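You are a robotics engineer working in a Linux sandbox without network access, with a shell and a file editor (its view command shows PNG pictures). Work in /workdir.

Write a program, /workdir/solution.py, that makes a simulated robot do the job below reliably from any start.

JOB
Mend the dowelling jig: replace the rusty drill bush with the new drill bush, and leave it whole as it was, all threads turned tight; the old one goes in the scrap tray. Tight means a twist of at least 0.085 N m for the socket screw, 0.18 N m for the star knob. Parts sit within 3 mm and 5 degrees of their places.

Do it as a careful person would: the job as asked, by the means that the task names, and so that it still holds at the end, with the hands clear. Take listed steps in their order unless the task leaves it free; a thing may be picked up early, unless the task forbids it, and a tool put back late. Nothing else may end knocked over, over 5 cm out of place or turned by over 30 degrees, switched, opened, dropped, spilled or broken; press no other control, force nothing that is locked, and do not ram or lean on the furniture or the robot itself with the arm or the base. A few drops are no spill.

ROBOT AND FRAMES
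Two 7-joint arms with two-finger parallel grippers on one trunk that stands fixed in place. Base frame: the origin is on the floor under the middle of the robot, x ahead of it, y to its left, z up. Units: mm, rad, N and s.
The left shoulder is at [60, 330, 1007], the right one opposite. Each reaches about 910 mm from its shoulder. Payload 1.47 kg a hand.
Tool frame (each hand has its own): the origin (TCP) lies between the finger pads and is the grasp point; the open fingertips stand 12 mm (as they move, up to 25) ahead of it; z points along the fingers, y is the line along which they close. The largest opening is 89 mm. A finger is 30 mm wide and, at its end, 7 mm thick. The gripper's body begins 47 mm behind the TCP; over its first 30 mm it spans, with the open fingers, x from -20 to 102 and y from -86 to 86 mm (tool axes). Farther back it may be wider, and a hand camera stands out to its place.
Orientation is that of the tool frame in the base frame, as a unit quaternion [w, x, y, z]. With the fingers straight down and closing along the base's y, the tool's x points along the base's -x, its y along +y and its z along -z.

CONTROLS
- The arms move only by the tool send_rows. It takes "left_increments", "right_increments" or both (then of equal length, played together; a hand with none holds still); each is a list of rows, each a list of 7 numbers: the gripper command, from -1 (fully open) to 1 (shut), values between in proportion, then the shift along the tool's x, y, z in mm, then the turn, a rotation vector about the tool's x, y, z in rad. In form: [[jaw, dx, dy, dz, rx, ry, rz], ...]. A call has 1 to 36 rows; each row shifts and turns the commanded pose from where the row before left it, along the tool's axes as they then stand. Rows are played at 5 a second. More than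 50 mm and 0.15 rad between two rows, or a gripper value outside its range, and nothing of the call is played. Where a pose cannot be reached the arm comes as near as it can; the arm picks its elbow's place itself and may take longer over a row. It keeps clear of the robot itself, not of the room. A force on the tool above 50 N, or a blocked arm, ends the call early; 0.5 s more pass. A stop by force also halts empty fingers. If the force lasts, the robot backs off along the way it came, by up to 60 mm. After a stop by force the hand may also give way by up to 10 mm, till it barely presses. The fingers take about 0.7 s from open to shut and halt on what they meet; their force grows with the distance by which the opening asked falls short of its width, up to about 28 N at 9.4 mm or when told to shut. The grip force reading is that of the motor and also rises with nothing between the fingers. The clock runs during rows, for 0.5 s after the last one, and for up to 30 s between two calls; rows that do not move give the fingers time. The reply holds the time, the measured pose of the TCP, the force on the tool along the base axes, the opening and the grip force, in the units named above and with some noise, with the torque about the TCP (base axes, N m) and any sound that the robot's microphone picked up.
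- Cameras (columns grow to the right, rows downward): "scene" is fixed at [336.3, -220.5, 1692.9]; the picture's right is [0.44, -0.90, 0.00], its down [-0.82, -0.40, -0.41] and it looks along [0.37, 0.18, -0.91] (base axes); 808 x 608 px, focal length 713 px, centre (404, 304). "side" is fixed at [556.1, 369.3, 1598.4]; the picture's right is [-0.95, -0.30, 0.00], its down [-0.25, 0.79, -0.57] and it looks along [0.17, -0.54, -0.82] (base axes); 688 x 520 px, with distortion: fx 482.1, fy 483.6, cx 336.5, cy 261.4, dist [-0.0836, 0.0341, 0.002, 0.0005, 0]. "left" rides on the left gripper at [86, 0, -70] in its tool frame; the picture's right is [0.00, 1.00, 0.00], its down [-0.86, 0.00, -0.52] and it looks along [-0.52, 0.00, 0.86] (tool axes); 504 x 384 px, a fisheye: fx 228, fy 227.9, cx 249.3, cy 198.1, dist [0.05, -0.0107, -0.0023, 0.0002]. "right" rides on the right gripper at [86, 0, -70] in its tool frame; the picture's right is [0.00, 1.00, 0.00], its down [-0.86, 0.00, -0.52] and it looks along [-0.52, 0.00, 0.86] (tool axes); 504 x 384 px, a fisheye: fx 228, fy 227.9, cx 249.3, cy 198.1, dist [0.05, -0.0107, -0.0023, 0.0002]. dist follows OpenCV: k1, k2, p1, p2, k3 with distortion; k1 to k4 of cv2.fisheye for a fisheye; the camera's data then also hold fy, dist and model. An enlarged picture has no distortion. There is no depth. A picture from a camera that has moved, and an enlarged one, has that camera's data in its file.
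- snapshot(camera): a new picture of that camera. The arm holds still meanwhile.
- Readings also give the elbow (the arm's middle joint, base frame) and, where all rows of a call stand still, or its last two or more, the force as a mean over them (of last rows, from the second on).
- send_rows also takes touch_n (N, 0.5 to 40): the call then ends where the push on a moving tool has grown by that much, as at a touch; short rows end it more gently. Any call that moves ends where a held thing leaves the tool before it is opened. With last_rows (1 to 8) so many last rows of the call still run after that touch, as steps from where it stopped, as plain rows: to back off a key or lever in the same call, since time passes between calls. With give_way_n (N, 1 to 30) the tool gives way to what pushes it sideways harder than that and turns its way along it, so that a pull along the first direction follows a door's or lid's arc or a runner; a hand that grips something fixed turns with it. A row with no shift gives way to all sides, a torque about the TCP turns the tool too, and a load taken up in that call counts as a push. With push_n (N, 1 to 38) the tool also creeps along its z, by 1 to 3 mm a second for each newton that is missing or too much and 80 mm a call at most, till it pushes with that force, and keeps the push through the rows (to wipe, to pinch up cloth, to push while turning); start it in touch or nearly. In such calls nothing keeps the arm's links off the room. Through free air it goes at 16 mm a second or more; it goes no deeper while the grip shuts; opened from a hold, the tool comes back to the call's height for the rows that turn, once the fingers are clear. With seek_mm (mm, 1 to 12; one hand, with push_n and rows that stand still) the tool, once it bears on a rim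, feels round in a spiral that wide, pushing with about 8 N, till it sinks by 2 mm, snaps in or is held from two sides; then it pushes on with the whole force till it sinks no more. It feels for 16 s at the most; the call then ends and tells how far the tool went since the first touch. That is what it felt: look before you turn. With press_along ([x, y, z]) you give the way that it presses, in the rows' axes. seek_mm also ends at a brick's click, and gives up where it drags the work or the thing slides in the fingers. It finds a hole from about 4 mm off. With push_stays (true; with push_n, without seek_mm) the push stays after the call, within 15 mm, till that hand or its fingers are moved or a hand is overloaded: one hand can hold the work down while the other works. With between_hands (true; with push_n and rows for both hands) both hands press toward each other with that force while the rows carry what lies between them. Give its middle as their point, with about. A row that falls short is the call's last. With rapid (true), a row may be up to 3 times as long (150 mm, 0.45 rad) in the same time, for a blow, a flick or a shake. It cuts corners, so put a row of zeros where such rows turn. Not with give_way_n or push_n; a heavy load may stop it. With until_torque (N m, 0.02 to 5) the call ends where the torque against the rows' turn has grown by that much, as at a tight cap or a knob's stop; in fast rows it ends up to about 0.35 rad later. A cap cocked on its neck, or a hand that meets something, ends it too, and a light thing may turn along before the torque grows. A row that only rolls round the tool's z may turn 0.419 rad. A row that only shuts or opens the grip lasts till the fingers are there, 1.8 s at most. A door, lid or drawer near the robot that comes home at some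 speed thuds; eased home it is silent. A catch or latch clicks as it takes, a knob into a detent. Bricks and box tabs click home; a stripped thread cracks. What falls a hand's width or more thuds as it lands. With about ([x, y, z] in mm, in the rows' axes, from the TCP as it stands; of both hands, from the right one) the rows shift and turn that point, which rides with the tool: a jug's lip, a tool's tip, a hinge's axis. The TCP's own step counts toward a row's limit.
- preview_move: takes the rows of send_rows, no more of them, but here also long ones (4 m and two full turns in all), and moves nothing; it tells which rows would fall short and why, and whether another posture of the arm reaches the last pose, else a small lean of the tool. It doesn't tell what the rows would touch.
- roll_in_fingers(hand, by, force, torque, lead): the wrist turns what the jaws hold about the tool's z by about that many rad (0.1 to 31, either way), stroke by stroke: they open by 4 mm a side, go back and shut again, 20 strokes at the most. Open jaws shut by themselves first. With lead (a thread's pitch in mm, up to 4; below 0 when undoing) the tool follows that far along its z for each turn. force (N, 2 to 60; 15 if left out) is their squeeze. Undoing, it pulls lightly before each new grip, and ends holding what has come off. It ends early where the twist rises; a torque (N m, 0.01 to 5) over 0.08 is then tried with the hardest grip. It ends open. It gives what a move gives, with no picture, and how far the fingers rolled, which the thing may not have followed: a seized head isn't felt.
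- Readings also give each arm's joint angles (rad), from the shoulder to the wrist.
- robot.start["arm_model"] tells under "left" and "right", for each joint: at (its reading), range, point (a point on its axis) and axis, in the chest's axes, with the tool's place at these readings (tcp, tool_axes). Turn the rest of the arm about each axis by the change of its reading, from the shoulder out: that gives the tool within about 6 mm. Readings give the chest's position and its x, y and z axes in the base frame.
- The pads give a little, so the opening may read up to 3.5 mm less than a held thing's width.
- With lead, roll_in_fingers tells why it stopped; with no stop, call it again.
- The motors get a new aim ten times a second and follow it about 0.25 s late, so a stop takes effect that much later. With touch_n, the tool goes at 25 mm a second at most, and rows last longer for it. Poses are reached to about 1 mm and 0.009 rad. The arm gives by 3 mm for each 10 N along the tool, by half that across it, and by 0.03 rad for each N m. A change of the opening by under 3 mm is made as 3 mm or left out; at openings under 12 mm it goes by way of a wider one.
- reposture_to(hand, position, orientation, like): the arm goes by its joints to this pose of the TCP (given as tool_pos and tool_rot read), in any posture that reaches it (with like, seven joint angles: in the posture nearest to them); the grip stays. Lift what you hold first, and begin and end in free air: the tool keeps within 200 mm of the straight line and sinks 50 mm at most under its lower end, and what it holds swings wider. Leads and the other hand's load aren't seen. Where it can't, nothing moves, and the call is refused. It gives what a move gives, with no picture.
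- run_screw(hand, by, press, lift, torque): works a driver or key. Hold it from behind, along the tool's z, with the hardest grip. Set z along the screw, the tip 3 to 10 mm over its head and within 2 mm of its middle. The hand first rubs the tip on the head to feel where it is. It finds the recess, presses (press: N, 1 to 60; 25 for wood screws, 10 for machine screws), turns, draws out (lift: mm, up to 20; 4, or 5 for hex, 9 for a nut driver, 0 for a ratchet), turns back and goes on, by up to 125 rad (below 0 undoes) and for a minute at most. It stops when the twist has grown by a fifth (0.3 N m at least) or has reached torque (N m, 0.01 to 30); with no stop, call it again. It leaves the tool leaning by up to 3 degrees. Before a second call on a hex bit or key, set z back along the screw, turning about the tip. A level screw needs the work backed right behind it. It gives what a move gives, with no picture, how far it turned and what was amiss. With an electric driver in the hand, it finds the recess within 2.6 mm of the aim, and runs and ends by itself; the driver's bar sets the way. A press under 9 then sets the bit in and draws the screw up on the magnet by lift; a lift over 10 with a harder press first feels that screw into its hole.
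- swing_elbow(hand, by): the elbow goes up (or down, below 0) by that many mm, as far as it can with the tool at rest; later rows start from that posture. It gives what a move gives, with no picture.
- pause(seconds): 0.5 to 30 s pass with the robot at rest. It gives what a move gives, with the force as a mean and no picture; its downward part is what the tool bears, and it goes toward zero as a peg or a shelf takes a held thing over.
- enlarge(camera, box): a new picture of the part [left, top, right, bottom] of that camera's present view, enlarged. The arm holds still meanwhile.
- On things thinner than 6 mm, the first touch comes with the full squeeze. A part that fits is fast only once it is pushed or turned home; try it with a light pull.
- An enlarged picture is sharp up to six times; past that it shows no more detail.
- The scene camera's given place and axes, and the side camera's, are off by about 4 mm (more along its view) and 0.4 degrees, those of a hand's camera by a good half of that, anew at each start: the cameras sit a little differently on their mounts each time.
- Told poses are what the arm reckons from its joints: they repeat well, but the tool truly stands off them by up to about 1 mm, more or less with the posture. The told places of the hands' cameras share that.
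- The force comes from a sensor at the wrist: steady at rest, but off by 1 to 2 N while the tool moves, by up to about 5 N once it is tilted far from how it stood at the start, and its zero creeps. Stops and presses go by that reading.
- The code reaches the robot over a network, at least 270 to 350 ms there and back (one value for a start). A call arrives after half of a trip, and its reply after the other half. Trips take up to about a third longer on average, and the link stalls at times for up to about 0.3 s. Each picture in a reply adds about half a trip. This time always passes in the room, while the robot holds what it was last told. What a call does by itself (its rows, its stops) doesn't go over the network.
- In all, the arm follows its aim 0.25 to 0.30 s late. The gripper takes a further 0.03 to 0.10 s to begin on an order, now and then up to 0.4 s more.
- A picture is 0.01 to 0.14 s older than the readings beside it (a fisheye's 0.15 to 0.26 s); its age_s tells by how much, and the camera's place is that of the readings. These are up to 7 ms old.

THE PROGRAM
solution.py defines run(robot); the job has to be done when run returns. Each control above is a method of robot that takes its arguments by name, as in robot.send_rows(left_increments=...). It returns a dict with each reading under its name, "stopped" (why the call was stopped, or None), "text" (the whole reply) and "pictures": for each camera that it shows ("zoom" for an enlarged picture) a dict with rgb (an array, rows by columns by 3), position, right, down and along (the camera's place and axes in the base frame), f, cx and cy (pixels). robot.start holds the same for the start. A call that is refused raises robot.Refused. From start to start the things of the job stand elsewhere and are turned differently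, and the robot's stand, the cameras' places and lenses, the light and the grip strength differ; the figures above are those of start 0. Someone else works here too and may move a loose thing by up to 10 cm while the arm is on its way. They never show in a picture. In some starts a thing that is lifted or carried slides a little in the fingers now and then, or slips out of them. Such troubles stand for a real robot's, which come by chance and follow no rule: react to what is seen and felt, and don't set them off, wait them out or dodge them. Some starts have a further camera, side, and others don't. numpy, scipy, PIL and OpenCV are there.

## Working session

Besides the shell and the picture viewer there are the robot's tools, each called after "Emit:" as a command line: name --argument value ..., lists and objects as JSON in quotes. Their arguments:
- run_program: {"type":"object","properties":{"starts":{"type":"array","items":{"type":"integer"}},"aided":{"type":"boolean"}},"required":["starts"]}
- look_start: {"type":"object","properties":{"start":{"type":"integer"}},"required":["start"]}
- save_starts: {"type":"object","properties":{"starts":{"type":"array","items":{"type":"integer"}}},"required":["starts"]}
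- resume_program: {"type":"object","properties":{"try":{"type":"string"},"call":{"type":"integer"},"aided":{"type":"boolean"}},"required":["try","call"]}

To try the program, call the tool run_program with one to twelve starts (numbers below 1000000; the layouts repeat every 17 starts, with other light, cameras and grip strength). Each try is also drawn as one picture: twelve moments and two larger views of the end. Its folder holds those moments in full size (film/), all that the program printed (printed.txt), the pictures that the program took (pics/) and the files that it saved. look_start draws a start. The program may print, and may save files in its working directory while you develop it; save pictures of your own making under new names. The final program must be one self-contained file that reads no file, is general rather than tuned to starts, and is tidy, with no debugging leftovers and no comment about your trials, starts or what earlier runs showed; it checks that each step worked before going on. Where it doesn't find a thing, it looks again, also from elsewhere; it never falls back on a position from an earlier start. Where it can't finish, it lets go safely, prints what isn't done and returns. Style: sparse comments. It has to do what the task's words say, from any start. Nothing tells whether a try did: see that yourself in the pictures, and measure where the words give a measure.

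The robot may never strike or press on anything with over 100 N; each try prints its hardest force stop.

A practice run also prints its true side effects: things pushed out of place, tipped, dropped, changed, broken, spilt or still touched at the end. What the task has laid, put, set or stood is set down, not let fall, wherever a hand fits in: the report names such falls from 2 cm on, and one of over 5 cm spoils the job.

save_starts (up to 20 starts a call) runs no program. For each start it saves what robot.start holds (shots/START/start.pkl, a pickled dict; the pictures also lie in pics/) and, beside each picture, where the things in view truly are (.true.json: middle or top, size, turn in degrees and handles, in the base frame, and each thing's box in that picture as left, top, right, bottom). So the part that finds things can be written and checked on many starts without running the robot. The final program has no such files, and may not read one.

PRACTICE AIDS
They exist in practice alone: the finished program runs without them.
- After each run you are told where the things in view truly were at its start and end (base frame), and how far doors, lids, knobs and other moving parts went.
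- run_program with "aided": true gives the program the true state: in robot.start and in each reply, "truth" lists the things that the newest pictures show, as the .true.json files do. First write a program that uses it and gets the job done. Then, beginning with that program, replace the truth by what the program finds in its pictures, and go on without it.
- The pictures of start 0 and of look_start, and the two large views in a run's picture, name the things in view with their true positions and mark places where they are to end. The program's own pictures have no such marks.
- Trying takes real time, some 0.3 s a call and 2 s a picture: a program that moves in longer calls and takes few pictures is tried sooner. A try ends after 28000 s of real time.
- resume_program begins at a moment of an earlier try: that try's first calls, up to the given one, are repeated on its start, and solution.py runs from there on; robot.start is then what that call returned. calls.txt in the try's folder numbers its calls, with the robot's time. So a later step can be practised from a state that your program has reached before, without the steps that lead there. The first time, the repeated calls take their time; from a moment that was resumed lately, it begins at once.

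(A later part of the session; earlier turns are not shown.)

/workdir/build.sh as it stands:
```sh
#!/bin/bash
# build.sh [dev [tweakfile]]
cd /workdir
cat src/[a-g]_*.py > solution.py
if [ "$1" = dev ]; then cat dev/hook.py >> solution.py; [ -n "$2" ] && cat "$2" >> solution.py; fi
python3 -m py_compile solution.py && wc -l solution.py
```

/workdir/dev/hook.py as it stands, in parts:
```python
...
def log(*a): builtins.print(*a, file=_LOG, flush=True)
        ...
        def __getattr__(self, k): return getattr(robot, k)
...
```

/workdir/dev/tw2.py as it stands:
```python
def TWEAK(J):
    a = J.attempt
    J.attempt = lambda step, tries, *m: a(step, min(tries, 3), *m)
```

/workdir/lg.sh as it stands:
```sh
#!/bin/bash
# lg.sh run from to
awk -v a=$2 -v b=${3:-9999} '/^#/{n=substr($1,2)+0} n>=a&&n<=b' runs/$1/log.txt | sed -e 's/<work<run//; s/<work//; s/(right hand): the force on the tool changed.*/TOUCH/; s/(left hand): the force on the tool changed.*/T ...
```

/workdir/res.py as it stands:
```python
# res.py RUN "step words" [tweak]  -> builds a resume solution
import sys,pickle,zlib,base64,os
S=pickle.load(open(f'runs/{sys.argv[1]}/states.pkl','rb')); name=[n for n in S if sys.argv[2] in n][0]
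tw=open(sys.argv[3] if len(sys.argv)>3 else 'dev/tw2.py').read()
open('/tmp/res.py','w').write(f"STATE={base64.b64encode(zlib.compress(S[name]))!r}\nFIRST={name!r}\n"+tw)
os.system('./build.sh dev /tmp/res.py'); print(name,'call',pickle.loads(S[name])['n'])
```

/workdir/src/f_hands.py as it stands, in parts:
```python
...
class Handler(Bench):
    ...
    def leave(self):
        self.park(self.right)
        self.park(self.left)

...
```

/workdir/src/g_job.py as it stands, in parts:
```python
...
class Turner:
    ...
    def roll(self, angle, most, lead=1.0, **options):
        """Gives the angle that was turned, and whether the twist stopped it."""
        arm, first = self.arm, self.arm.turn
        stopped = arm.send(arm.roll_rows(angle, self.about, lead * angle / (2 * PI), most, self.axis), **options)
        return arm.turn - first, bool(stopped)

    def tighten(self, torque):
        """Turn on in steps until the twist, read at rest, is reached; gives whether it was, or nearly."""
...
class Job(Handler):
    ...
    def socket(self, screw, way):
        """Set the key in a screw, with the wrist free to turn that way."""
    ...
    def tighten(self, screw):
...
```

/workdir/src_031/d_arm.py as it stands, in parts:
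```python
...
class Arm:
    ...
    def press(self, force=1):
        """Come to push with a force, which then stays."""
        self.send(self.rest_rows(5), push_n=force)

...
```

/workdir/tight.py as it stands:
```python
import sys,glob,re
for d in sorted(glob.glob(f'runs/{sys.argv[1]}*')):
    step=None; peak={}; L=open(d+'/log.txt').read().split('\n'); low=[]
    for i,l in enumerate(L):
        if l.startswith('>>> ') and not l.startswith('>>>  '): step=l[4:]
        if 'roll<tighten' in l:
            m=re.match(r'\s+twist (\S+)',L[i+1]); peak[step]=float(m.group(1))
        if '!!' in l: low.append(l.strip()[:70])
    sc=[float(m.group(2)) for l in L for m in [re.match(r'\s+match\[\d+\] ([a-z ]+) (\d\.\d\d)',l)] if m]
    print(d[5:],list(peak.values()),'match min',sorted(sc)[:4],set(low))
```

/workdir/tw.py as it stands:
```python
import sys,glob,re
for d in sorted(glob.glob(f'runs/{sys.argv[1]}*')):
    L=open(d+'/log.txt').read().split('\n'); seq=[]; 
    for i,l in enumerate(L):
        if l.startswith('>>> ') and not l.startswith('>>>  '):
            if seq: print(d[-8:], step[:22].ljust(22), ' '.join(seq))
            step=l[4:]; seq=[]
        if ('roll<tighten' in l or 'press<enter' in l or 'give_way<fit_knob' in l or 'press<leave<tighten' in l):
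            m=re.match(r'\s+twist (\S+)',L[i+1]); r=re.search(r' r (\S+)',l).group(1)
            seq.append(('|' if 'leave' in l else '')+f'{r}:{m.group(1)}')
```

Emit:
run_program --starts '[112,113,114,115,116,117,118,119,120,121,122,123]'

```text
start 112: the program ran to its end; ended at 1324 s after 556 calls; force stops 0; side effects: none; picture: runs/036_start112/film.png
truly, at the start (base frame, mm): dowelling jig body middle [648.0, -256.0, 782.0], turned -57.0 degrees; drill bush middle [622.0, -235.0, 779.0], turned -57.0 degrees; drill bush middle [728.0, 188.0, 760.0], turned 95.0 degrees; drill bush middle [658.0, -289.0, 779.0], turned -57.0 degrees; keeper plate middle [648.0, -256.0, 792.0], turned -57.0 degrees; stop bar middle [663.0, -247.0, 801.0], turned -57.0 degrees; socket screw middle [609.0, -214.0, 786.0], turned -57.0 degrees; socket screw middle [671.0, -309.0, 786.0], turned -57.0 degrees; star knob middle [662.0, -247.0, 820.0], turned -57.0 degrees; rusty drill bush middle [640.0, -262.0, 779.0], turned -57.0 degrees; scrap tray top [790.0, -400.0, 753.0], turned -90.0 degrees; tee handle hex key middle [633.0, -399.0, 810.0], turned -90.0 degrees
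truly, at the end (base frame, mm): dowelling jig body middle [648.0, -256.0, 782.0], turned -56.0 degrees; drill bush middle [622.0, -234.0, 779.0], turned -57.0 degrees; drill bush middle [640.0, -261.0, 779.0], turned 72.0 degrees; drill bush middle [658.0, -288.0, 779.0], turned -56.0 degrees; keeper plate middle [648.0, -256.0, 792.0], turned -57.0 degrees; stop bar middle [663.0, -247.0, 801.0], turned -57.0 degrees; socket screw middle [608.0, -214.0, 786.0], turned 3.0 degrees; socket screw middle [672.0, -309.0, 786.0], turned 25.0 degrees; star knob middle [663.0, -246.0, 820.0], turned -50.0 degrees; rusty drill bush middle [791.0, -399.0, 773.0], turned 75.0 degrees; scrap tray top [791.0, -400.0, 753.0], turned -90.0 degrees; tee handle hex key middle [636.0, -400.0, 810.0], turned -90.0 degrees; buffing cloth middle [728.0, -709.0, 759.0], its own corners [[616.0, -733.0, 741.0], [723.0, -730.0, 741.0], [851.0, -631.0, 741.0], [709.0, -764.0, 762.0]], 20% lying open; scrap tray middle [791.0, -400.0, 760.0], turned -90.0 degrees
#556 The jig is mended.

start 113: the program ran to its end; ended at 1427 s after 614 calls; force stops 0; side effects: none; picture: runs/036_start113/film.png
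truly, at the start (base frame, mm): dowelling jig body middle [644.0, 41.0, 782.0], turned -83.0 degrees; drill bush middle [630.0, 71.0, 779.0], turned -83.0 degrees; drill bush middle [734.0, 241.0, 769.0], turned 176.0 degrees; drill bush middle [638.0, 8.0, 779.0], turned -83.0 degrees; keeper plate middle [644.0, 41.0, 792.0], turned -83.0 degrees; stop bar middle [661.0, 43.0, 801.0], turned -83.0 degrees; socket screw middle [628.0, 96.0, 786.0], turned -83.0 degrees; socket screw middle [641.0, -17.0, 786.0], turned -83.0 degrees; star knob middle [661.0, 43.0, 820.0], turned -83.0 degrees; rusty drill bush middle [634.0, 39.0, 779.0], turned -83.0 degrees; scrap tray top [790.0, -300.0, 753.0], turned -90.0 degrees; tee handle hex key middle [633.0, -299.0, 810.0], turned -90.0 degrees; jig repair job board middle [705.0, -50.0, 767.0], turned -90.0 degrees
truly, at the end (base frame, mm): dowelling jig body middle [642.0, 40.0, 782.0], turned -83.0 degrees; drill bush middle [628.0, 70.0, 779.0], turned -81.0 degrees; drill bush middle [632.0, 39.0, 779.0], turned 134.0 degrees; drill bush middle [635.0, 7.0, 779.0], turned -86.0 degrees; keeper plate middle [642.0, 40.0, 792.0], turned -83.0 degrees; stop bar middle [659.0, 42.0, 801.0], turned -83.0 degrees; socket screw middle [625.0, 95.0, 786.0], turned 94.0 degrees; socket screw middle [639.0, -18.0, 786.0], turned 35.0 degrees; star knob middle [659.0, 42.0, 820.0], turned -69.0 degrees; rusty drill bush middle [790.0, -298.0, 773.0], turned -149.0 degrees; scrap tray top [790.0, -299.0, 753.0], turned -90.0 degrees; buffing cloth middle [728.0, -609.0, 759.0], its own corners [[616.0, -633.0, 741.0], [723.0, -630.0, 741.0], [851.0, -531.0, 741.0], [709.0, -664.0, 762.0]], 20% lying open; tee handle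 hex key middle [636.0, -298.0, 810.0], turned -90.0 degrees; scrap tray middle [790.0, -299.0, 760.0], turned -90.0 degrees
#614 The jig is mended.

start 114: the program ran to its end; ended at 1466 s after 600 calls; force stops 0; side effects: none; picture: runs/036_start114/film.png
truly, at the start (base frame, mm): dowelling jig body middle [671.0, 27.0, 782.0], turned -63.0 degrees; drill bush middle [648.0, 52.0, 779.0], turned -63.0 degrees; drill bush middle [758.0, 246.0, 760.0], turned 16.0 degrees; drill bush middle [677.0, -6.0, 779.0], turned -63.0 degrees; keeper plate middle [671.0, 28.0, 792.0], turned -63.0 degrees; stop bar middle [687.0, 35.0, 801.0], turned -63.0 degrees; socket screw middle [637.0, 74.0, 786.0], turned -63.0 degrees; socket screw middle [688.0, -28.0, 786.0], turned -63.0 degrees; star knob middle [687.0, 35.0, 820.0], turned -63.0 degrees; rusty drill bush middle [662.0, 23.0, 779.0], turned -63.0 degrees; scrap tray top [790.0, -350.0, 753.0], turned -90.0 degrees; tee handle hex key middle [633.0, -349.0, 810.0], turned -90.0 degrees
truly, at the end (base frame, mm): dowelling jig body middle [668.0, 22.0, 782.0], turned -64.0 degrees; drill bush middle [645.0, 46.0, 779.0], turned -64.0 degrees; drill bush middle [659.0, 17.0, 779.0], turned -24.0 degrees; drill bush middle [673.0, -11.0, 779.0], turned -64.0 degrees; keeper plate middle [668.0, 22.0, 792.0], turned -64.0 degrees; stop bar middle [683.0, 29.0, 801.0], turned -64.0 degrees; socket screw middle [634.0, 68.0, 786.0], turned 10.0 degrees; socket screw middle [685.0, -34.0, 786.0], turned 32.0 degrees; star knob middle [684.0, 29.0, 820.0], turned -6.0 degrees; rusty drill bush middle [791.0, -350.0, 773.0], turned -150.0 degrees; scrap tray top [791.0, -350.0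, 753.0], turned -90.0 degrees; tee handle hex key middle [636.0, -350.0, 810.0], turned -90.0 degrees; buffing cloth middle [728.0, -659.0, 759.0], its own corners [[616.0, -683.0, 741.0], [723.0, -680.0, 741.0], [851.0, -581.0, 741.0], [709.0, -714.0, 762.0]], 20% lying open; scrap tray middle [791.0, -350.0, 760.0], turned -90.0 degrees
#600 The jig is mended.

start 115: the program ran to its end; ended at 1365 s after 595 calls; force stops 0; side effects: none; picture: runs/036_start115/film.png
truly, at the start (base frame, mm): dowelling jig body middle [689.0, -113.0, 782.0], turned -95.0 degrees; drill bush middle [682.0, -80.0, 779.0], turned -95.0 degrees; drill bush middle [791.0, 289.0, 760.0], turned -161.0 degrees; drill bush middle [677.0, -144.0, 779.0], turned -95.0 degrees; keeper plate middle [689.0, -113.0, 792.0], turned -95.0 degrees; stop bar middle [706.0, -115.0, 801.0], turned -95.0 degrees; socket screw middle [684.0, -56.0, 786.0], turned -95.0 degrees; socket screw middle [675.0, -169.0, 786.0], turned -95.0 degrees; star knob middle [706.0, -115.0, 820.0], turned -95.0 degrees; rusty drill bush middle [679.0, -112.0, 779.0], turned -95.0 degrees; scrap tray top [790.0, -300.0, 753.0], turned -90.0 degrees; tee handle hex key middle [633.0, -299.0, 810.0], turned -90.0 degrees
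truly, at the end (base frame, mm): dowelling jig body middle [680.0, -103.0, 782.0], turned -96.0 degrees; drill bush middle [674.0, -70.0, 779.0], turned -96.0 degrees; drill bush middle [671.0, -102.0, 779.0], turned 166.0 degrees; drill bush middle [667.0, -134.0, 779.0], turned -101.0 degrees; keeper plate middle [680.0, -103.0, 792.0], turned -96.0 degrees; stop bar middle [697.0, -104.0, 801.0], turned -96.0 degrees; socket screw middle [676.0, -45.0, 786.0], turned 56.0 degrees; socket screw middle [664.0, -159.0, 786.0], turned -48.0 degrees; star knob middle [697.0, -105.0, 820.0], turned -91.0 degrees; rusty drill bush middle [790.0, -300.0, 773.0], turned -149.0 degrees; scrap tray top [790.0, -300.0, 753.0], turned -90.0 degrees; tee handle hex key middle [633.0, -301.0, 810.0], turned -90.0 degrees; buffing cloth middle [728.0, -609.0, 759.0], its own corners [[616.0, -633.0, 741.0], [723.0, -630.0, 741.0], [851.0, -531.0, 741.0], [709.0, -664.0, 762.0]], 20% lying open; scrap tray middle [790.0, -300.0, 760.0], turned -90.0 degrees
#595 The jig is mended.

start 116: the program ran to its end; ended at 1398 s after 584 calls; force stops 0; side effects: none; picture: runs/036_start116/film.png
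truly, at the start (base frame, mm): dowelling jig body middle [701.0, -91.0, 782.0], turned -134.0 degrees; drill bush middle [716.0, -61.0, 779.0], turned -134.0 degrees; drill bush middle [713.0, 149.0, 769.0], turned -61.0 degrees; drill bush middle [672.0, -107.0, 779.0], turned -134.0 degrees; keeper plate middle [701.0, -91.0, 792.0], turned -134.0 degrees; stop bar middle [713.0, -103.0, 801.0], turned -134.0 degrees; socket screw middle [733.0, -43.0, 786.0], turned -134.0 degrees; socket screw middle [654.0, -125.0, 786.0], turned -134.0 degrees; star knob middle [713.0, -103.0, 820.0], turned -134.0 degrees; rusty drill bush middle [694.0, -84.0, 779.0], turned -134.0 degrees; scrap tray top [790.0, -350.0, 753.0], turned -90.0 degrees; tee handle hex key middle [633.0, -349.0, 810.0], turned -90.0 degrees; jig repair job board middle [705.0, -100.0, 767.0], turned -90.0 degrees
truly, at the end (base frame, mm): dowelling jig body middle [701.0, -92.0, 782.0], turned -133.0 degrees; drill bush middle [716.0, -62.0, 779.0], turned -134.0 degrees; drill bush middle [694.0, -85.0, 779.0], turned -136.0 degrees; drill bush middle [672.0, -108.0, 779.0], turned -134.0 degrees; keeper plate middle [701.0, -92.0, 792.0], turned -133.0 degrees; stop bar middle [714.0, -103.0, 801.0], turned -133.0 degrees; socket screw middle [733.0, -44.0, 786.0], turned -67.0 degrees; socket screw middle [655.0, -126.0, 786.0], turned -44.0 degrees; star knob middle [713.0, -104.0, 820.0], turned -89.0 degrees; rusty drill bush middle [792.0, -350.0, 773.0], turned 104.0 degrees; scrap tray top [790.0, -350.0, 753.0], turned -90.0 degrees; tee handle hex key middle [635.0, -350.0, 810.0], turned -90.0 degrees; buffing cloth middle [728.0, -659.0, 759.0], its own corners [[616.0,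 -683.0, 741.0], [723.0, -680.0, 741.0], [851.0, -581.0, 741.0], [709.0, -714.0, 762.0]], 20% lying open; scrap tray middle [790.0, -350.0, 760.0], turned -90.0 degrees
#584 The jig is mended.

start 117: the program ran to its end; ended at 1357 s after 587 calls; force stops 0; side effects: none; picture: runs/036_start117/film.png
truly, at the start (base frame, mm): dowelling jig body middle [634.0, -135.0, 782.0], turned -68.0 degrees; drill bush middle [613.0, -109.0, 779.0], turned -68.0 degrees; drill bush middle [755.0, 170.0, 769.0], turned -105.0 degrees; drill bush middle [636.0, -168.0, 779.0], turned -68.0 degrees; keeper plate middle [634.0, -135.0, 792.0], turned -68.0 degrees; stop bar middle [650.0, -129.0, 801.0], turned -68.0 degrees; socket screw middle [603.0, -86.0, 786.0], turned -68.0 degrees; socket screw middle [646.0, -192.0, 786.0], turned -68.0 degrees; star knob middle [650.0, -129.0, 820.0], turned -68.0 degrees; rusty drill bush middle [624.0, -139.0, 779.0], turned -68.0 degrees; scrap tray top [790.0, -350.0, 753.0], turned -90.0 degrees; tee handle hex key middle [633.0, -349.0, 810.0], turned -90.0 degrees; jig repair job board middle [705.0, -100.0, 767.0], turned -90.0 degrees; scrap tray middle [790.0, -350.0, 760.0], turned -90.0 degrees
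truly, at the end (base frame, mm): dowelling jig body middle [635.0, -136.0, 782.0], turned -69.0 degrees; drill bush middle [614.0, -109.0, 779.0], turned -69.0 degrees; drill bush middle [625.0, -139.0, 779.0], turned -138.0 degrees; drill bush middle [636.0, -169.0, 779.0], turned -69.0 degrees; keeper plate middle [634.0, -135.0, 792.0], turned -70.0 degrees; stop bar middle [650.0, -130.0, 801.0], turned -70.0 degrees; socket screw middle [605.0, -86.0, 786.0], turned -23.0 degrees; socket screw middle [646.0, -192.0, 786.0], turned 107.0 degrees; star knob middle [650.0, -130.0, 820.0], turned -21.0 degrees; rusty drill bush middle [790.0, -348.0, 773.0], turned 60.0 degrees; scrap tray top [790.0, -350.0, 753.0], turned -90.0 degrees; tee handle hex key middle [636.0, -350.0, 810.0], turned -90.0 degrees; buffing cloth middle [728.0, -659.0, 759.0], its own corners [[616.0, -683.0, 741.0], [723.0, -680.0, 741.0], [851.0, -581.0, 741.0], [709.0, -714.0, 762.0]], 20% lying open; scrap tray middle [790.0, -350.0, 760.0], turned -90.0 degrees
#587 The jig is mended.

start 118: the program ran to its end; ended at 1403 s after 571 calls; force stops 0; side effects: none; picture: runs/036_start118/film.png
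truly, at the start (base frame, mm): dowelling jig body middle [648.0, -202.0, 782.0], turned -91.0 degrees; drill bush middle [639.0, -170.0, 779.0], turned -91.0 degrees; drill bush middle [778.0, 136.0, 760.0], turned -104.0 degrees; drill bush middle [637.0, -234.0, 779.0], turned -91.0 degrees; keeper plate middle [648.0, -202.0, 792.0], turned -91.0 degrees; stop bar middle [665.0, -202.0, 801.0], turned -91.0 degrees; socket screw middle [639.0, -145.0, 786.0], turned -91.0 degrees; socket screw middle [636.0, -259.0, 786.0], turned -91.0 degrees; star knob middle [665.0, -202.0, 820.0], turned -91.0 degrees; rusty drill bush middle [638.0, -202.0, 779.0], turned -91.0 degrees; scrap tray top [790.0, -450.0, 753.0], turned -90.0 degrees; tee handle hex key middle [633.0, -449.0, 810.0], turned -90.0 degrees; jig repair job board middle [705.0, -200.0, 767.0], turned -90.0 degrees
truly, at the end (base frame, mm): dowelling jig body middle [649.0, -201.0, 782.0], turned -92.0 degrees; drill bush middle [640.0, -168.0, 779.0], turned -92.0 degrees; drill bush middle [639.0, -201.0, 779.0], turned -132.0 degrees; drill bush middle [637.0, -232.0, 779.0], turned -91.0 degrees; keeper plate middle [648.0, -201.0, 792.0], turned -92.0 degrees; stop bar middle [665.0, -202.0, 801.0], turned -92.0 degrees; socket screw middle [641.0, -144.0, 786.0], turned -40.0 degrees; socket screw middle [637.0, -257.0, 786.0], turned -100.0 degrees; star knob middle [666.0, -201.0, 820.0], turned -78.0 degrees; rusty drill bush middle [791.0, -449.0, 773.0], turned -164.0 degrees; scrap tray top [790.0, -449.0, 753.0], turned -90.0 degrees; tee handle hex key middle [635.0, -448.0, 810.0], turned -90.0 degrees; scrap tray middle [790.0, -449.0, 760.0], turned -90.0 degrees; buffing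 cloth middle [728.0, -759.0, 759.0], its own corners [[616.0, -783.0, 741.0], [723.0, -780.0, 741.0], [851.0, -681.0, 741.0], [709.0, -814.0, 762.0]], 20% lying open; jig repair job board middle [705.0, -199.0, 767.0], turned -90.0 degrees
#571 The jig is mended.

start 119: the program ran to its end; ended at 1374 s after 582 calls; force stops 0; side effects: none; picture: runs/036_start119/film.png
truly, at the start (base frame, mm): dowelling jig body middle [637.0, -106.0, 782.0], turned -43.0 degrees; drill bush middle [607.0, -91.0, 779.0], turned -43.0 degrees; drill bush middle [662.0, 167.0, 769.0], turned -64.0 degrees; drill bush middle [654.0, -135.0, 779.0], turned -43.0 degrees; keeper plate middle [637.0, -106.0, 792.0], turned -43.0 degrees; stop bar middle [649.0, -93.0, 801.0], turned -43.0 degrees; socket screw middle [589.0, -74.0, 786.0], turned -43.0 degrees; socket screw middle [672.0, -152.0, 786.0], turned -43.0 degrees; star knob middle [649.0, -93.0, 820.0], turned -43.0 degrees; rusty drill bush middle [630.0, -113.0, 779.0], turned -43.0 degrees; scrap tray top [790.0, -350.0, 753.0], turned -90.0 degrees; tee handle hex key middle [633.0, -349.0, 810.0], turned -90.0 degrees; jig repair job board middle [705.0, -100.0, 767.0], turned -90.0 degrees
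truly, at the end (base frame, mm): dowelling jig body middle [636.0, -105.0, 782.0], turned -43.0 degrees; drill bush middle [606.0, -91.0, 779.0], turned -42.0 degrees; drill bush middle [629.0, -113.0, 779.0], turned -90.0 degrees; drill bush middle [652.0, -134.0, 779.0], turned -41.0 degrees; keeper plate middle [636.0, -105.0, 792.0], turned -43.0 degrees; stop bar middle [648.0, -93.0, 801.0], turned -43.0 degrees; socket screw middle [587.0, -74.0, 786.0], turned 42.0 degrees; socket screw middle [671.0, -151.0, 786.0], turned 112.0 degrees; star knob middle [647.0, -93.0, 820.0], turned -14.0 degrees; rusty drill bush middle [790.0, -349.0, 773.0], turned 74.0 degrees; scrap tray top [790.0, -350.0, 753.0], turned -90.0 degrees; tee handle hex key middle [635.0, -350.0, 810.0], turned -91.0 degrees; buffing cloth middle [728.0, -659.0, 759.0], its own corners [[616.0, -683.0, 741.0], [723.0, -680.0, 741.0], [851.0, -581.0, 741.0], [709.0, -714.0, 762.0]], 20% lying open; scrap tray middle [790.0, -350.0, 760.0], turned -90.0 degrees
#582 The jig is mended.

start 120: the program ran to its end; ended at 1449 s after 567 calls; force stops 0; side effects: none; picture: runs/036_start120/film.png
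truly, at the start (base frame, mm): dowelling jig body middle [619.0, -166.0, 782.0], turned -105.0 degrees; drill bush middle [618.0, -133.0, 779.0], turned -105.0 degrees; drill bush middle [832.0, 131.0, 769.0], turned 174.0 degrees; drill bush middle [601.0, -194.0, 779.0], turned -105.0 degrees; keeper plate middle [619.0, -166.0, 792.0], turned -105.0 degrees; stop bar middle [636.0, -171.0, 801.0], turned -105.0 degrees; socket screw middle [625.0, -109.0, 786.0], turned -105.0 degrees; socket screw middle [594.0, -218.0, 786.0], turned -105.0 degrees; star knob middle [636.0, -171.0, 820.0], turned -105.0 degrees; rusty drill bush middle [610.0, -163.0, 779.0], turned -105.0 degrees; scrap tray top [790.0, -350.0, 753.0], turned -90.0 degrees; tee handle hex key middle [633.0, -349.0, 810.0], turned -90.0 degrees
truly, at the end (base frame, mm): dowelling jig body middle [611.0, -162.0, 782.0], turned -105.0 degrees; drill bush middle [610.0, -129.0, 779.0], turned -105.0 degrees; drill bush middle [602.0, -160.0, 779.0], turned 141.0 degrees; drill bush middle [593.0, -191.0, 779.0], turned -107.0 degrees; keeper plate middle [611.0, -162.0, 792.0], turned -105.0 degrees; stop bar middle [628.0, -167.0, 801.0], turned -105.0 degrees; socket screw middle [616.0, -105.0, 786.0], turned -106.0 degrees; socket screw middle [587.0, -215.0, 786.0], turned 51.0 degrees; star knob middle [628.0, -167.0, 820.0], turned -88.0 degrees; rusty drill bush middle [791.0, -349.0, 773.0], turned 105.0 degrees; scrap tray top [790.0, -350.0, 753.0], turned -90.0 degrees; tee handle hex key middle [637.0, -348.0, 810.0], turned -90.0 degrees; buffing cloth middle [728.0, -659.0, 759.0], its own corners [[616.0, -683.0, 741.0], [723.0, -680.0, 741.0], [851.0, -581.0, 741.0], [709.0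, -714.0, 762.0]], 20% lying open; scrap tray middle [790.0, -350.0, 760.0], turned -90.0 degrees
#501   the star knob is not where it was
#567 The jig is mended.

start 121: the program ran to its end; ended at 1384 s after 568 calls; force stops 0; side effects: none; picture: runs/036_start121/film.png
truly, at the start (base frame, mm): dowelling jig body middle [704.0, -205.0, 782.0], turned -40.0 degrees; drill bush middle [673.0, -192.0, 779.0], turned -40.0 degrees; drill bush middle [840.0, 148.0, 749.0], turned 22.0 degrees; drill bush middle [722.0, -233.0, 779.0], turned -40.0 degrees; keeper plate middle [704.0, -205.0, 792.0], turned -40.0 degrees; stop bar middle [715.0, -192.0, 801.0], turned -40.0 degrees; socket screw middle [654.0, -176.0, 786.0], turned -40.0 degrees; socket screw middle [741.0, -249.0, 786.0], turned -40.0 degrees; star knob middle [715.0, -192.0, 820.0], turned -40.0 degrees; rusty drill bush middle [698.0, -213.0, 779.0], turned -40.0 degrees; scrap tray top [790.0, -450.0, 753.0], turned -90.0 degrees; tee handle hex key middle [633.0, -449.0, 810.0], turned -90.0 degrees; jig repair job board middle [705.0, -200.0, 767.0], turned -90.0 degrees
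truly, at the end (base frame, mm): dowelling jig body middle [704.0, -204.0, 782.0], turned -42.0 degrees; drill bush middle [673.0, -189.0, 779.0], turned -43.0 degrees; drill bush middle [697.0, -211.0, 779.0], turned -89.0 degrees; drill bush middle [721.0, -233.0, 779.0], turned -43.0 degrees; keeper plate middle [704.0, -204.0, 792.0], turned -42.0 degrees; stop bar middle [715.0, -191.0, 801.0], turned -42.0 degrees; socket screw middle [655.0, -173.0, 786.0], turned -47.0 degrees; socket screw middle [739.0, -250.0, 786.0], turned 39.0 degrees; star knob middle [715.0, -191.0, 820.0], turned -27.0 degrees; rusty drill bush middle [791.0, -450.0, 773.0], turned 60.0 degrees; scrap tray top [791.0, -450.0, 753.0], turned -90.0 degrees; tee handle hex key middle [637.0, -451.0, 810.0], turned -90.0 degrees; scrap tray middle [791.0, -450.0, 760.0], turned -90.0 degrees; buffing cloth middle [728.0, -759.0, 759.0], its own corners [[616.0, -783.0, 741.0], [723.0, -780.0, 741.0], [851.0, -681.0, 741.0], [709.0, -814.0, 762.0]], 20% lying open; jig repair job board middle [706.0, -200.0, 767.0], turned -90.0 degrees
#568 The jig is mended.

start 122: the program ran to its end; ended at 1332 s after 560 calls; force stops 0; side effects: none; picture: runs/036_start122/film.png
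truly, at the start (base frame, mm): dowelling jig body middle [656.0, -158.0, 782.0], turned -147.0 degrees; drill bush middle [678.0, -132.0, 779.0], turned -147.0 degrees; drill bush middle [743.0, 171.0, 769.0], turned -42.0 degrees; drill bush middle [624.0, -167.0, 779.0], turned -147.0 degrees; keeper plate middle [656.0, -158.0, 792.0], turned -147.0 degrees; stop bar middle [665.0, -172.0, 801.0], turned -147.0 degrees; socket screw middle [699.0, -119.0, 786.0], turned -147.0 degrees; socket screw middle [603.0, -180.0, 786.0], turned -147.0 degrees; star knob middle [665.0, -172.0, 820.0], turned -147.0 degrees; rusty drill bush middle [651.0, -149.0, 779.0], turned -147.0 degrees; scrap tray top [790.0, -350.0, 753.0], turned -90.0 degrees; tee handle hex key middle [633.0, -349.0, 810.0], turned -90.0 degrees
truly, at the end (base frame, mm): dowelling jig body middle [654.0, -158.0, 782.0], turned -148.0 degrees; drill bush middle [675.0, -133.0, 779.0], turned -148.0 degrees; drill bush middle [649.0, -150.0, 779.0], turned -128.0 degrees; drill bush middle [621.0, -167.0, 779.0], turned -149.0 degrees; keeper plate middle [654.0, -158.0, 792.0], turned -148.0 degrees; stop bar middle [663.0, -173.0, 801.0], turned -148.0 degrees; socket screw middle [697.0, -120.0, 786.0], turned -85.0 degrees; socket screw middle [600.0, -180.0, 786.0], turned -65.0 degrees; star knob middle [663.0, -173.0, 820.0], turned -144.0 degrees; rusty drill bush middle [791.0, -349.0, 773.0], turned 105.0 degrees; scrap tray top [791.0, -350.0, 753.0], turned -90.0 degrees; tee handle hex key middle [636.0, -350.0, 810.0], turned -90.0 degrees; buffing cloth middle [728.0, -659.0, 759.0], its own corners [[616.0, -683.0, 741.0], [723.0, -680.0, 741.0], [851.0, -581.0, 741.0],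 [709.0, -714.0, 762.0]], 20% lying open; scrap tray middle [791.0, -350.0, 760.0], turned -90.0 degrees
#560 The jig is mended.

start 123: the program ran to its end; ended at 1304 s after 561 calls; force stops 0; side effects: none; picture: runs/036_start123/film.png
truly, at the start (base frame, mm): dowelling jig body middle [663.0, -128.0, 782.0], turned -135.0 degrees; drill bush middle [679.0, -98.0, 779.0], turned -135.0 degrees; drill bush middle [782.0, 184.0, 760.0], turned -19.0 degrees; drill bush middle [634.0, -143.0, 779.0], turned -135.0 degrees; keeper plate middle [664.0, -128.0, 792.0], turned -135.0 degrees; stop bar middle [675.0, -140.0, 801.0], turned -135.0 degrees; socket screw middle [697.0, -81.0, 786.0], turned -135.0 degrees; socket screw middle [616.0, -161.0, 786.0], turned -135.0 degrees; star knob middle [675.0, -140.0, 820.0], turned -135.0 degrees; rusty drill bush middle [656.0, -121.0, 779.0], turned -135.0 degrees; scrap tray top [790.0, -400.0, 753.0], turned -90.0 degrees; tee handle hex key middle [633.0, -399.0, 810.0], turned -90.0 degrees; scrap tray middle [790.0, -400.0, 760.0], turned -90.0 degrees; jig repair job board middle [705.0, -150.0, 767.0], turned -90.0 degrees
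truly, at the end (base frame, mm): dowelling jig body middle [663.0, -130.0, 782.0], turned -135.0 degrees; drill bush middle [679.0, -100.0, 779.0], turned -132.0 degrees; drill bush middle [656.0, -122.0, 779.0], turned -89.0 degrees; drill bush middle [634.0, -145.0, 779.0], turned -136.0 degrees; keeper plate middle [663.0, -130.0, 792.0], turned -136.0 degrees; stop bar middle [676.0, -142.0, 801.0], turned -136.0 degrees; socket screw middle [697.0, -83.0, 786.0], turned -67.0 degrees; socket screw middle [616.0, -163.0, 786.0], turned -64.0 degrees; star knob middle [675.0, -142.0, 820.0], turned -73.0 degrees; rusty drill bush middle [791.0, -400.0, 773.0], turned 106.0 degrees; scrap tray top [790.0, -400.0, 753.0], turned -90.0 degrees; tee handle hex key middle [635.0, -400.0, 810.0], turned -90.0 degrees; buffing cloth middle [728.0, -709.0, 759.0], its own corners [[616.0, -733.0, 741.0], [723.0, -730.0, 741.0], [851.0, -631.0, 741.0], [709.0, -764.0, 762.0]], 20% lying open; scrap tray middle [790.0, -400.0, 760.0], turned -90.0 degrees
#561 The jig is mended.
```

```bash
cd /workdir; python3 tight.py 036; python3 tw.py 036 | sed 's/roll<tighten<[a-z_<]*://g; s/press<[a-z_<]*://g; s/give_way<[a-z_<]*://g' | cut -c1-170; W=200 ./lg.sh 036_start120 494 522
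```

```text
036_start112 [0.29, 0.2, 0.35] match min [0.58, 0.65, 0.68, 0.68] set()
036_start113 [0.258, 0.2, 0.37] match min [0.01, 0.74, 0.79, 0.81] set()
036_start114 [0.281, 0.23, 0.372] match min [0.81, 0.82, 0.82, 0.83] set()
036_start115 [0.229, 0.2, 0.371] match min [0.52, 0.77, 0.82, 0.84] set()
036_start116 [0.24, 0.201, 0.4] match min [0.83, 0.83, 0.86, 0.86] set()
036_start117 [0.26, 0.201, 0.36] match min [0.81, 0.81, 0.81, 0.83] set()
036_start118 [0.402, 0.202, 0.36] match min [0.45, 0.8, 0.8, 0.85] set()
036_start119 [0.309, 0.22, 0.381] match min [0.15, 0.73, 0.77, 0.79] set()
036_start120 [0.29, 0.201, 0.363] match min [0.1, 0.2, 0.3, 0.71] set()
036_start121 [0.341, 0.2, 0.39] match min [0.21, 0.79, 0.81, 0.82] set()
036_start122 [0.291, 0.21, 0.36] match min [0.01, 0.76, 0.78, 0.78] set()
036_start123 [0.25, 0.22, 0.379] match min [0.02, 0.84, 0.84, 0.87] set()
start112 tighten the first scre 0.009 0.290 |0.211
start112 tighten the second scr 0.000 0.121 0.130 0.170 0.160 0.200 |0.150
start112 fit and tighten the kn -0.010 0.120 0.190 0.260 0.350
start113 tighten the first scre -0.001 0.258 |0.230
start113 tighten the second scr 0.019 0.079 0.139 0.160 0.180 0.200 0.200 |0.130
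start113 fit and tighten the kn -0.029 0.030 0.030 0.018 0.038 0.019 0.028 0.019 0.009 -0.020 0.070 0.140 0.210 0.280 0.330 0.370
start114 tighten the first scre 0.001 0.281 |0.240
start114 tighten the second scr -0.011 0.110 0.140 0.180 0.170 0.180 0.190 0.230 |0.170
start114 fit and tighten the kn -0.022 0.129 0.220 0.282 0.299 0.372
start115 tighten the first scre -0.010 0.199 0.229 |0.180
start115 tighten the second scr -0.001 0.139 0.170 0.170 0.170 0.179 0.189 0.200 0.200 |0.170
start115 fit and tighten the kn -0.020 0.100 0.121 0.231 0.260 0.371
start116 tighten the first scre 0.000 0.240 |0.200
start116 tighten the second scr -0.020 0.100 0.140 0.160 0.160 0.190 0.201 |0.170
start116 fit and tighten the kn 0.030 0.150 0.231 0.310 0.301 0.400
start117 tighten the first scre -0.028 0.260 |0.229
start117 tighten the second scr 0.012 0.071 0.112 0.151 0.181 0.161 0.201 |0.150
start117 fit and tighten the kn 0.011 0.141 0.212 0.261 0.301 0.360
start118 tighten the first scre 0.001 0.070 0.402 |0.401
start118 tighten the second scr 0.001 0.110 0.151 0.172 0.181 0.192 0.202 |0.151
start118 fit and tighten the kn 0.020 0.130 0.179 0.329 0.299 0.360
start119 tighten the first scre -0.001 0.309 |0.240
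start119 tighten the second scr 0.019 0.099 0.149 0.169 0.179 0.189 0.190 0.200 0.220 |0.150
start119 fit and tighten the kn 0.030 0.121 0.132 0.213 0.332 0.341 0.381
start120 tighten the first scre 0.001 0.290 |0.249
start120 tighten the second scr 0.011 0.111 0.171 0.150 0.201 |0.159
start120 fit and tighten the kn -0.019 0.102 0.161 0.222 0.291 0.363
start121 tighten the first scre 0.000 0.341 |0.240
start121 tighten the second scr 0.009 0.130 0.180 0.151 0.190 0.200 |0.170
start121 fit and tighten the kn -0.041 0.010 0.019 0.018 0.010 0.030 0.030 0.030 -0.008 0.023 0.021 0.022 0.032 0.022 0.021 0.021 0.020 0.031 0.012 0.020 -0.011 0.111 0.1
start122 tighten the first scre 0.001 0.291 |0.250
start122 tighten the second scr 0.000 0.130 0.180 0.160 0.200 0.200 0.210 |0.170
start122 fit and tighten the kn -0.011 0.149 0.209 0.280 0.360
start123 tighten the first scre 0.001 0.250 |0.210
start123 tighten the second scr 0.001 0.050 0.120 0.100 0.180 0.190 0.180 0.190 0.220 |0.180
start123 fit and tighten the kn 0.010 0.151 0.211 0.340 0.310 0.379
#494 1205s r release<let_go<seat<install x1 p[ 627. -167.2 825.9] tilt0.7 r -1.03 w26.7 F[0. 0.4 0.3] Tz0.0 
#495 1206s r move<withdraw<let_go<seat x2 p[ 626.3 -166.9 843.5] tilt0.7 r -1.03 w26.7 F[0. 0.4 0. ] Tz0.0 
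#496 1208s r travel<go<check_seated<install x6 p[ 611.4 -225. 889.5] tilt0.3 r -1.04 w88.8 F[0.1 0.5 0.3] Tz-0.01 
#497 enlarge right [114, 0, 317, 203] measure<see<check_seated
 match[75] jig 0.89 moved 0.6 c[ 610.7 -161.9 782.5] yaw -104.8 tilt 0.0
#498 enlarge right [156, 21, 322, 187] refine<check_seated<install
 refine[76] stop bar True 0.99 moved [ 0.29 -0.08 0. ] c[ 627.5 -166.3 801. ] yaw -104.9 tilt 0.0
>>> fit and tighten the knob
 plan star knob right w28 at [598. -40. 782.] slope 0 roll 0.05 -> [598. -40. 782.] slope 0 roll 0.05 0.0s
 plan star knob right w28 at [598. -40. 782.] slope 0 roll -2.05 -> [ 627. -166. 842.] slope 0 roll -2.34 0.1s
 plan star knob right w28 at [598. -40. 782.] slope 0 roll -2.05 -> [ 627. -166. 842.] slope 0 roll -2.34 0.1s
#499 1214s r travel<go<approach<take x11 p[598.8 -40.4 868.5] tilt0.3 r -2.05 w59.6 F[0. 0.4 0.2] Tz0.0 
#500 enlarge right [222, 146, 278, 202] measure<see<approach
 match[77] star knob 0.10 moved 10.2 c[603.8 -48.2 760. ] yaw 18.5 tilt 0.0
#501 enlarge right [195, 118, 302, 225] measure<see<approach
 match[78] star knob 0.20 moved 20.3 c[600.1 -19.5 760. ] yaw 25.1 tilt 0.0
>>> the star knob is not where it was
#502 1216s r release<recover<make_safe<mend x1 p[598.8 -40.3 868.4] tilt0.3 r -2.05 w59.6 F[0. 0.5 0.2] Tz0.0 
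#503 1218s r move<recover<make_safe<mend x5 p[598.8 -40. 907.7] tilt0.3 r -2.05 w59.6 F[0. 0.4 0.2] Tz-0.01 
 confirm star knob near c[598.1 -39.7 760. ] yaw 25.8 tilt 0.0
#504 1223s r travel<go<confirm<find x16 p[599. -39.7 899.5] tilt0.2 r -0.01 w88.8 F[0.1 0.4 0. ] Tz0.0 
#505 enlarge right [216, 127, 283, 195] confirm<find<find
#506 1228s r travel<go<confirm<find x15 p[597.9 -39.3 899.1] tilt0.3 r 2.00 w88.8 F[0.1 0.7 0.2] Tz-0.01 
#507 enlarge right [221, 132, 279, 190] confirm<find<find
#508 1246s r travel<go<confirm<find x30 p[598.8 -39.4 899.6] tilt0.4 r -2.00 w88.8 F[0.1 0.6 0.2] Tz-0.01 
#509 enlarge right [215, 127, 282, 194] confirm<find<find
 confirm[81] star knob False views 3 seated False c[598.1 -39.7 760. ] yaw 25.8 tilt 0.0 36.0s
#510 1276s r travel<park<leave<search x23 p[ 578.4 -540.4 982. ] tilt0.2 r 0.01 w88.8 F[0. 0.3 0.3] Tz0.0 
#511 enlarge scene [15, 0, 661, 608] locate_board<follow_board<search
#512 enlarge scene [209, 279, 408, 479] search<find<find
 scan[83] star knob 0.87 c[587.6 6. 760. ] yaw 26.2 tilt 0.0 25.7s
 scan[83] star knob 0.76 c[ 487.6 -161.8 752.1] yaw -89.7 tilt 90.0 25.7s
 scan[83] star knob 0.72 c[488. 26.7 752.1] yaw -90.8 tilt 90.0 25.7s
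 confirm star knob near c[587.6 6. 760. ] yaw 26.2 tilt 0.0
#513 1313s r travel<go<confirm<search x21 p[584.4 5.6 896.1] tilt0.6 r 0.00 w88.8 F[-0.1 0.5 0.4] Tz0.0 
#514 enlarge right [214, 123, 285, 193] confirm<search<find
 adopt star knob 0.95 c[587. 5. 760.] yaw 26.6 tilt 0.0
 confirm[84] star knob True views 1 seated False c[587. 5. 760.] yaw 26.6 tilt 0.0 1.9s
 plan star knob right w28 at [587. 5. 782.] slope 0 roll 0.10 -> [587. 5. 782.] slope 0 roll 0.10 0.0s
 plan star knob right w28 at [587. 5. 782.] slope 0 roll -1.99 -> [ 627. -166. 842.] slope 0 roll -2.34 0.1s
 plan star knob right w28 at [587. 5. 782.] slope 0 roll -1.99 -> [ 627. -166. 842.] slope 0 roll -2.34 0.1s
#515 1319s r travel<go<approach<take x15 p[587.3 5.6 869.1] tilt0.4 r -1.99 w59.6 F[0. 0.9 0.5] Tz-0.01 
#516 enlarge right [221, 148, 276, 203] measure<see<approach
 match[85] star knob 0.94 moved 0.4 c[587.3 5.2 760. ] yaw 26.7 tilt 0.0
#517 1322s r move<approach<take<bring x4 p[586.9 5.7 800. ] tilt0.1 r -2.00 w38.8 F[-0.1 0.9 0.4] Tz0.0 
 settled [ 0.4 -0.5 -0. ] 
#518 1324s r feel<approach<take<bring x5 {'touch_n': 4.0} p[587.5 5. 781.8] tilt0.2 r -1.99 w38.8 F[-0.4 0.7 0.3] Tz0.0 
#519 1325s r shut<take<bring<start_knob x1 p[587.4 5.1 782.1] tilt0.2 r -1.99 w27.6 F[-0.5 0.7 0.5] Tz0.0 
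#520 1335s r travel<go<aim<insert x10 {'touch_n': 8} p[ 648.8 -178.2 865.7] tilt0.2 r -2.36 w27.6 F[-0.3 0.6 0. ] Tz0.0 
#521 enlarge right [124, 19, 358, 254] measure<see<aim
 match[86] jig 0.92 moved 0.5 c[ 610.3 -162.2 782.5] yaw -104.7 tilt 0.0
#522 enlarge right [202, 195, 295, 288] fit_held<inspect<aim
 inspect[87] star knob 0.85 off [ 0.31 -0.36 33.23] moved [ 0.25 -0.34 0.13] turn [0.5 1. 0.6] c[ 648.6 -178.4 843.2] yaw 29.7 tilt 1.0 
```

View /workdir/runs/036_start120/film.png

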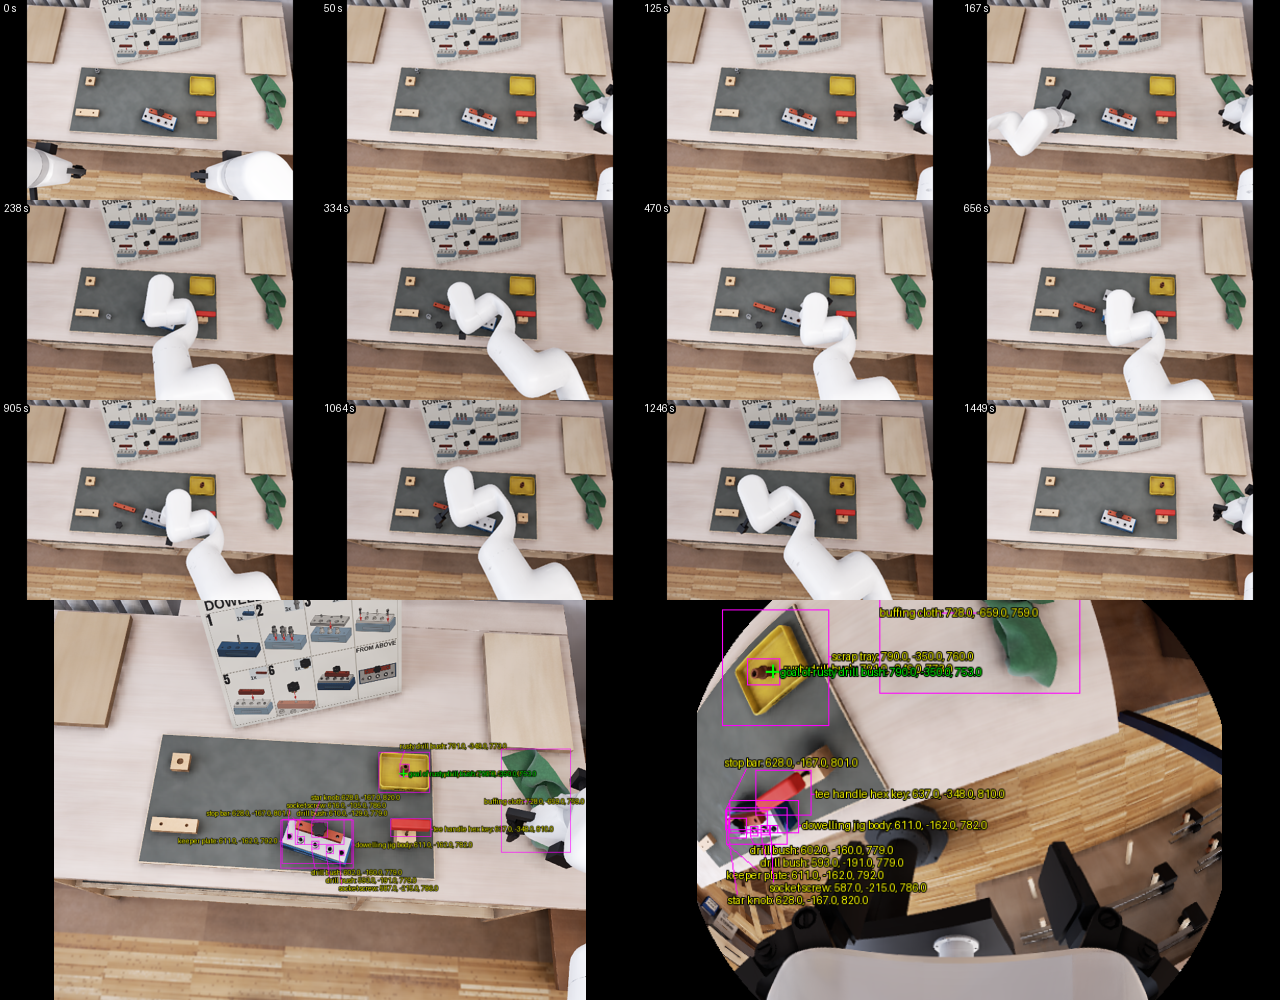

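```bash
cd /workdir && for r in 112 113 115 118 119 121 122 123; do echo == $r; grep -B2 -A3 -E "match\[[0-9]+\] [a-z ]+ 0\.[0-5]" runs/036_start$r/log.txt | sed 's/<work<run//; s/  */ /g' | cut -c1-140; done
cat > /tmp/brk3.py <<'E'
def TWEAK(J):
    J.link.readings = J.link.robot.__getattr__('start')
    def back(screw):
        s = J.socket(screw, -1)
        s.arm.press(10)
        for _ in range(14):
            s.roll(-0.025, 0.03)
            log('   BACK', round(s.arm.turn, 3), round(s.twist, 3))
        s.way = 1
        s.tighten(0.2)
        s.leave()
    J.steps = lambda: [('back second', lambda: back(J.screws[1])), ('back first', lambda: back(J.screws[0])), ('key', J.return_key)]
E
python3 res.py 036_start112 "slide the jig back" /tmp/brk3.py
```

```text
== 112
 match[5] jig 0.93 moved 6.5 c[ 642.6 -253.8 782.5] yaw -56.5 tilt 0.0
#13 enlarge side [258, 295, 402, 439] _zoom<align
 match[6] jig 0.58 moved 2.3 c[ 648.8 -254.6 782.5] yaw -56.6 tilt 0.0
#14 enlarge scene [79, 29, 639, 589] _zoom<locate_board<align<work
>>> measure the left of the board
#15 59s l travel<go<sight<work x23 p[638.3 100.5 897.1] tilt0.2 r -2.10 w88.7 F[-0.1 0.1 0.4] Tz0.0 
== 113
 match[5] jig 0.93 moved 2.5 c[644.4 43. 782.5] yaw -83.0 tilt 0.0
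#13 enlarge side [266, 301, 418, 453] _zoom<align
 match[6] jig 0.01 moved 17.3 c[628.4 46.5 782.5] yaw -80.3 tilt 0.0
#14 enlarge scene [114, 0, 796, 608] _zoom<locate_board<align<work
>>> measure the left of the board
#15 62s l travel<go<sight<work x21 p[636.6 198.4 893.6] tilt0.4 r -2.10 w89.0 F[-0.4 -0.8 0.2] Tz0.01 
== 115
 match[5] jig 0.91 moved 10.7 c[ 682.4 -121. 782.5] yaw -94.4 tilt 0.0
#13 enlarge side [293, 282, 411, 401] _zoom<align
 match[6] jig 0.52 moved 5.0 c[ 687.8 -108.2 782.5] yaw -94.6 tilt 0.0
#14 enlarge scene [93, 0, 803, 608] _zoom<locate_board<align<work
>>> measure the left of the board
#15 62s l travel<go<sight<work x21 p[636.2 200.5 895.6] tilt0.5 r -2.10 w88.7 F[-0.1 0.3 0. ] Tz0.0 
== 118
 match[5] jig 0.96 moved 2.6 c[ 647.8 -199.3 782.5] yaw -91.5 tilt 0.0
#13 enlarge side [248, 265, 400, 417] _zoom<align
 match[6] jig 0.45 moved 1.4 c[ 649.3 -202.4 782.5] yaw -91.3 tilt 0.0
#14 enlarge scene [130, 0, 756, 608] _zoom<locate_board<align<work
>>> measure the left of the board
#15 66s l travel<go<sight<work x24 p[636.1 53.3 893.3] tilt0.3 r -2.10 w88.8 F[-0.1 0. -0.1] Tz0.0 
== 119
 match[5] jig 0.96 moved 6.0 c[ 636. -111.3 782.5] yaw -43.1 tilt 0.0
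#13 enlarge side [252, 233, 429, 410] _zoom<align
 match[6] jig 0.15 moved 4.8 c[ 637.2 -110.2 782.5] yaw -43.1 tilt 0.0
#14 enlarge scene [25, 0, 758, 608] _zoom<locate_board<align<work
>>> measure the left of the board
#15 63s l travel<go<sight<work x22 p[639. 149.7 894. ] tilt0.3 r -2.10 w88.7 F[0. 0. 0.2] Tz0.0 
== 121
 match[5] jig 0.94 moved 15.2 c[ 691.1 -212.5 782.5] yaw -40.3 tilt 0.0
#13 enlarge side [272, 253, 405, 387] _zoom<align
 match[6] jig 0.21 moved 9.0 c[ 711.9 -200.3 782.5] yaw -39.3 tilt 0.0
#14 enlarge scene [0, 0, 808, 608] _zoom<locate_board<align<work
>>> measure the left of the board
#15 59s l travel<go<sight<work x24 p[637.8 48.2 897.1] tilt0.0 r -2.10 w88.8 F[0.1 0.2 0.6] Tz0.0 
== 122
 match[5] jig 0.88 moved 1.3 c[ 656.7 -156.7 782.5] yaw -147.3 tilt 0.0
#13 enlarge side [284, 224, 439, 379] _zoom<align
 match[6] jig 0.01 moved 22.3 c[ 670.5 -175.3 782.5] yaw -145.5 tilt 0.0
#14 enlarge scene [35, 0, 730, 608] _zoom<locate_board<align<work
>>> measure the left of the board
#15 58s l travel<go<sight<work x22 p[637.6 152. 894.6] tilt0.1 r -2.10 w88.8 F[ 0.4 0.3 -0.2] Tz-0.01 
== 123
 match[5] jig 0.95 moved 4.7 c[ 659.7 -129.8 782.5] yaw -135.5 tilt 0.0
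#13 enlarge side [241, 240, 373, 372] _zoom<align
 match[6] jig 0.02 moved 28.8 c[ 635.8 -134.6 782.5] yaw -131.7 tilt 0.0
#14 enlarge scene [0, 0, 808, 608] _zoom<locate_board<align<work
>>> measure the left of the board
#15 58s l travel<go<sight<work x23 p[640.4 102.6 893.9] tilt0.3 r -2.11 w88.8 F[ 0.2 -0.3 0. ] Tz-0.01 
2460 solution.py
slide the jig back call 546
```

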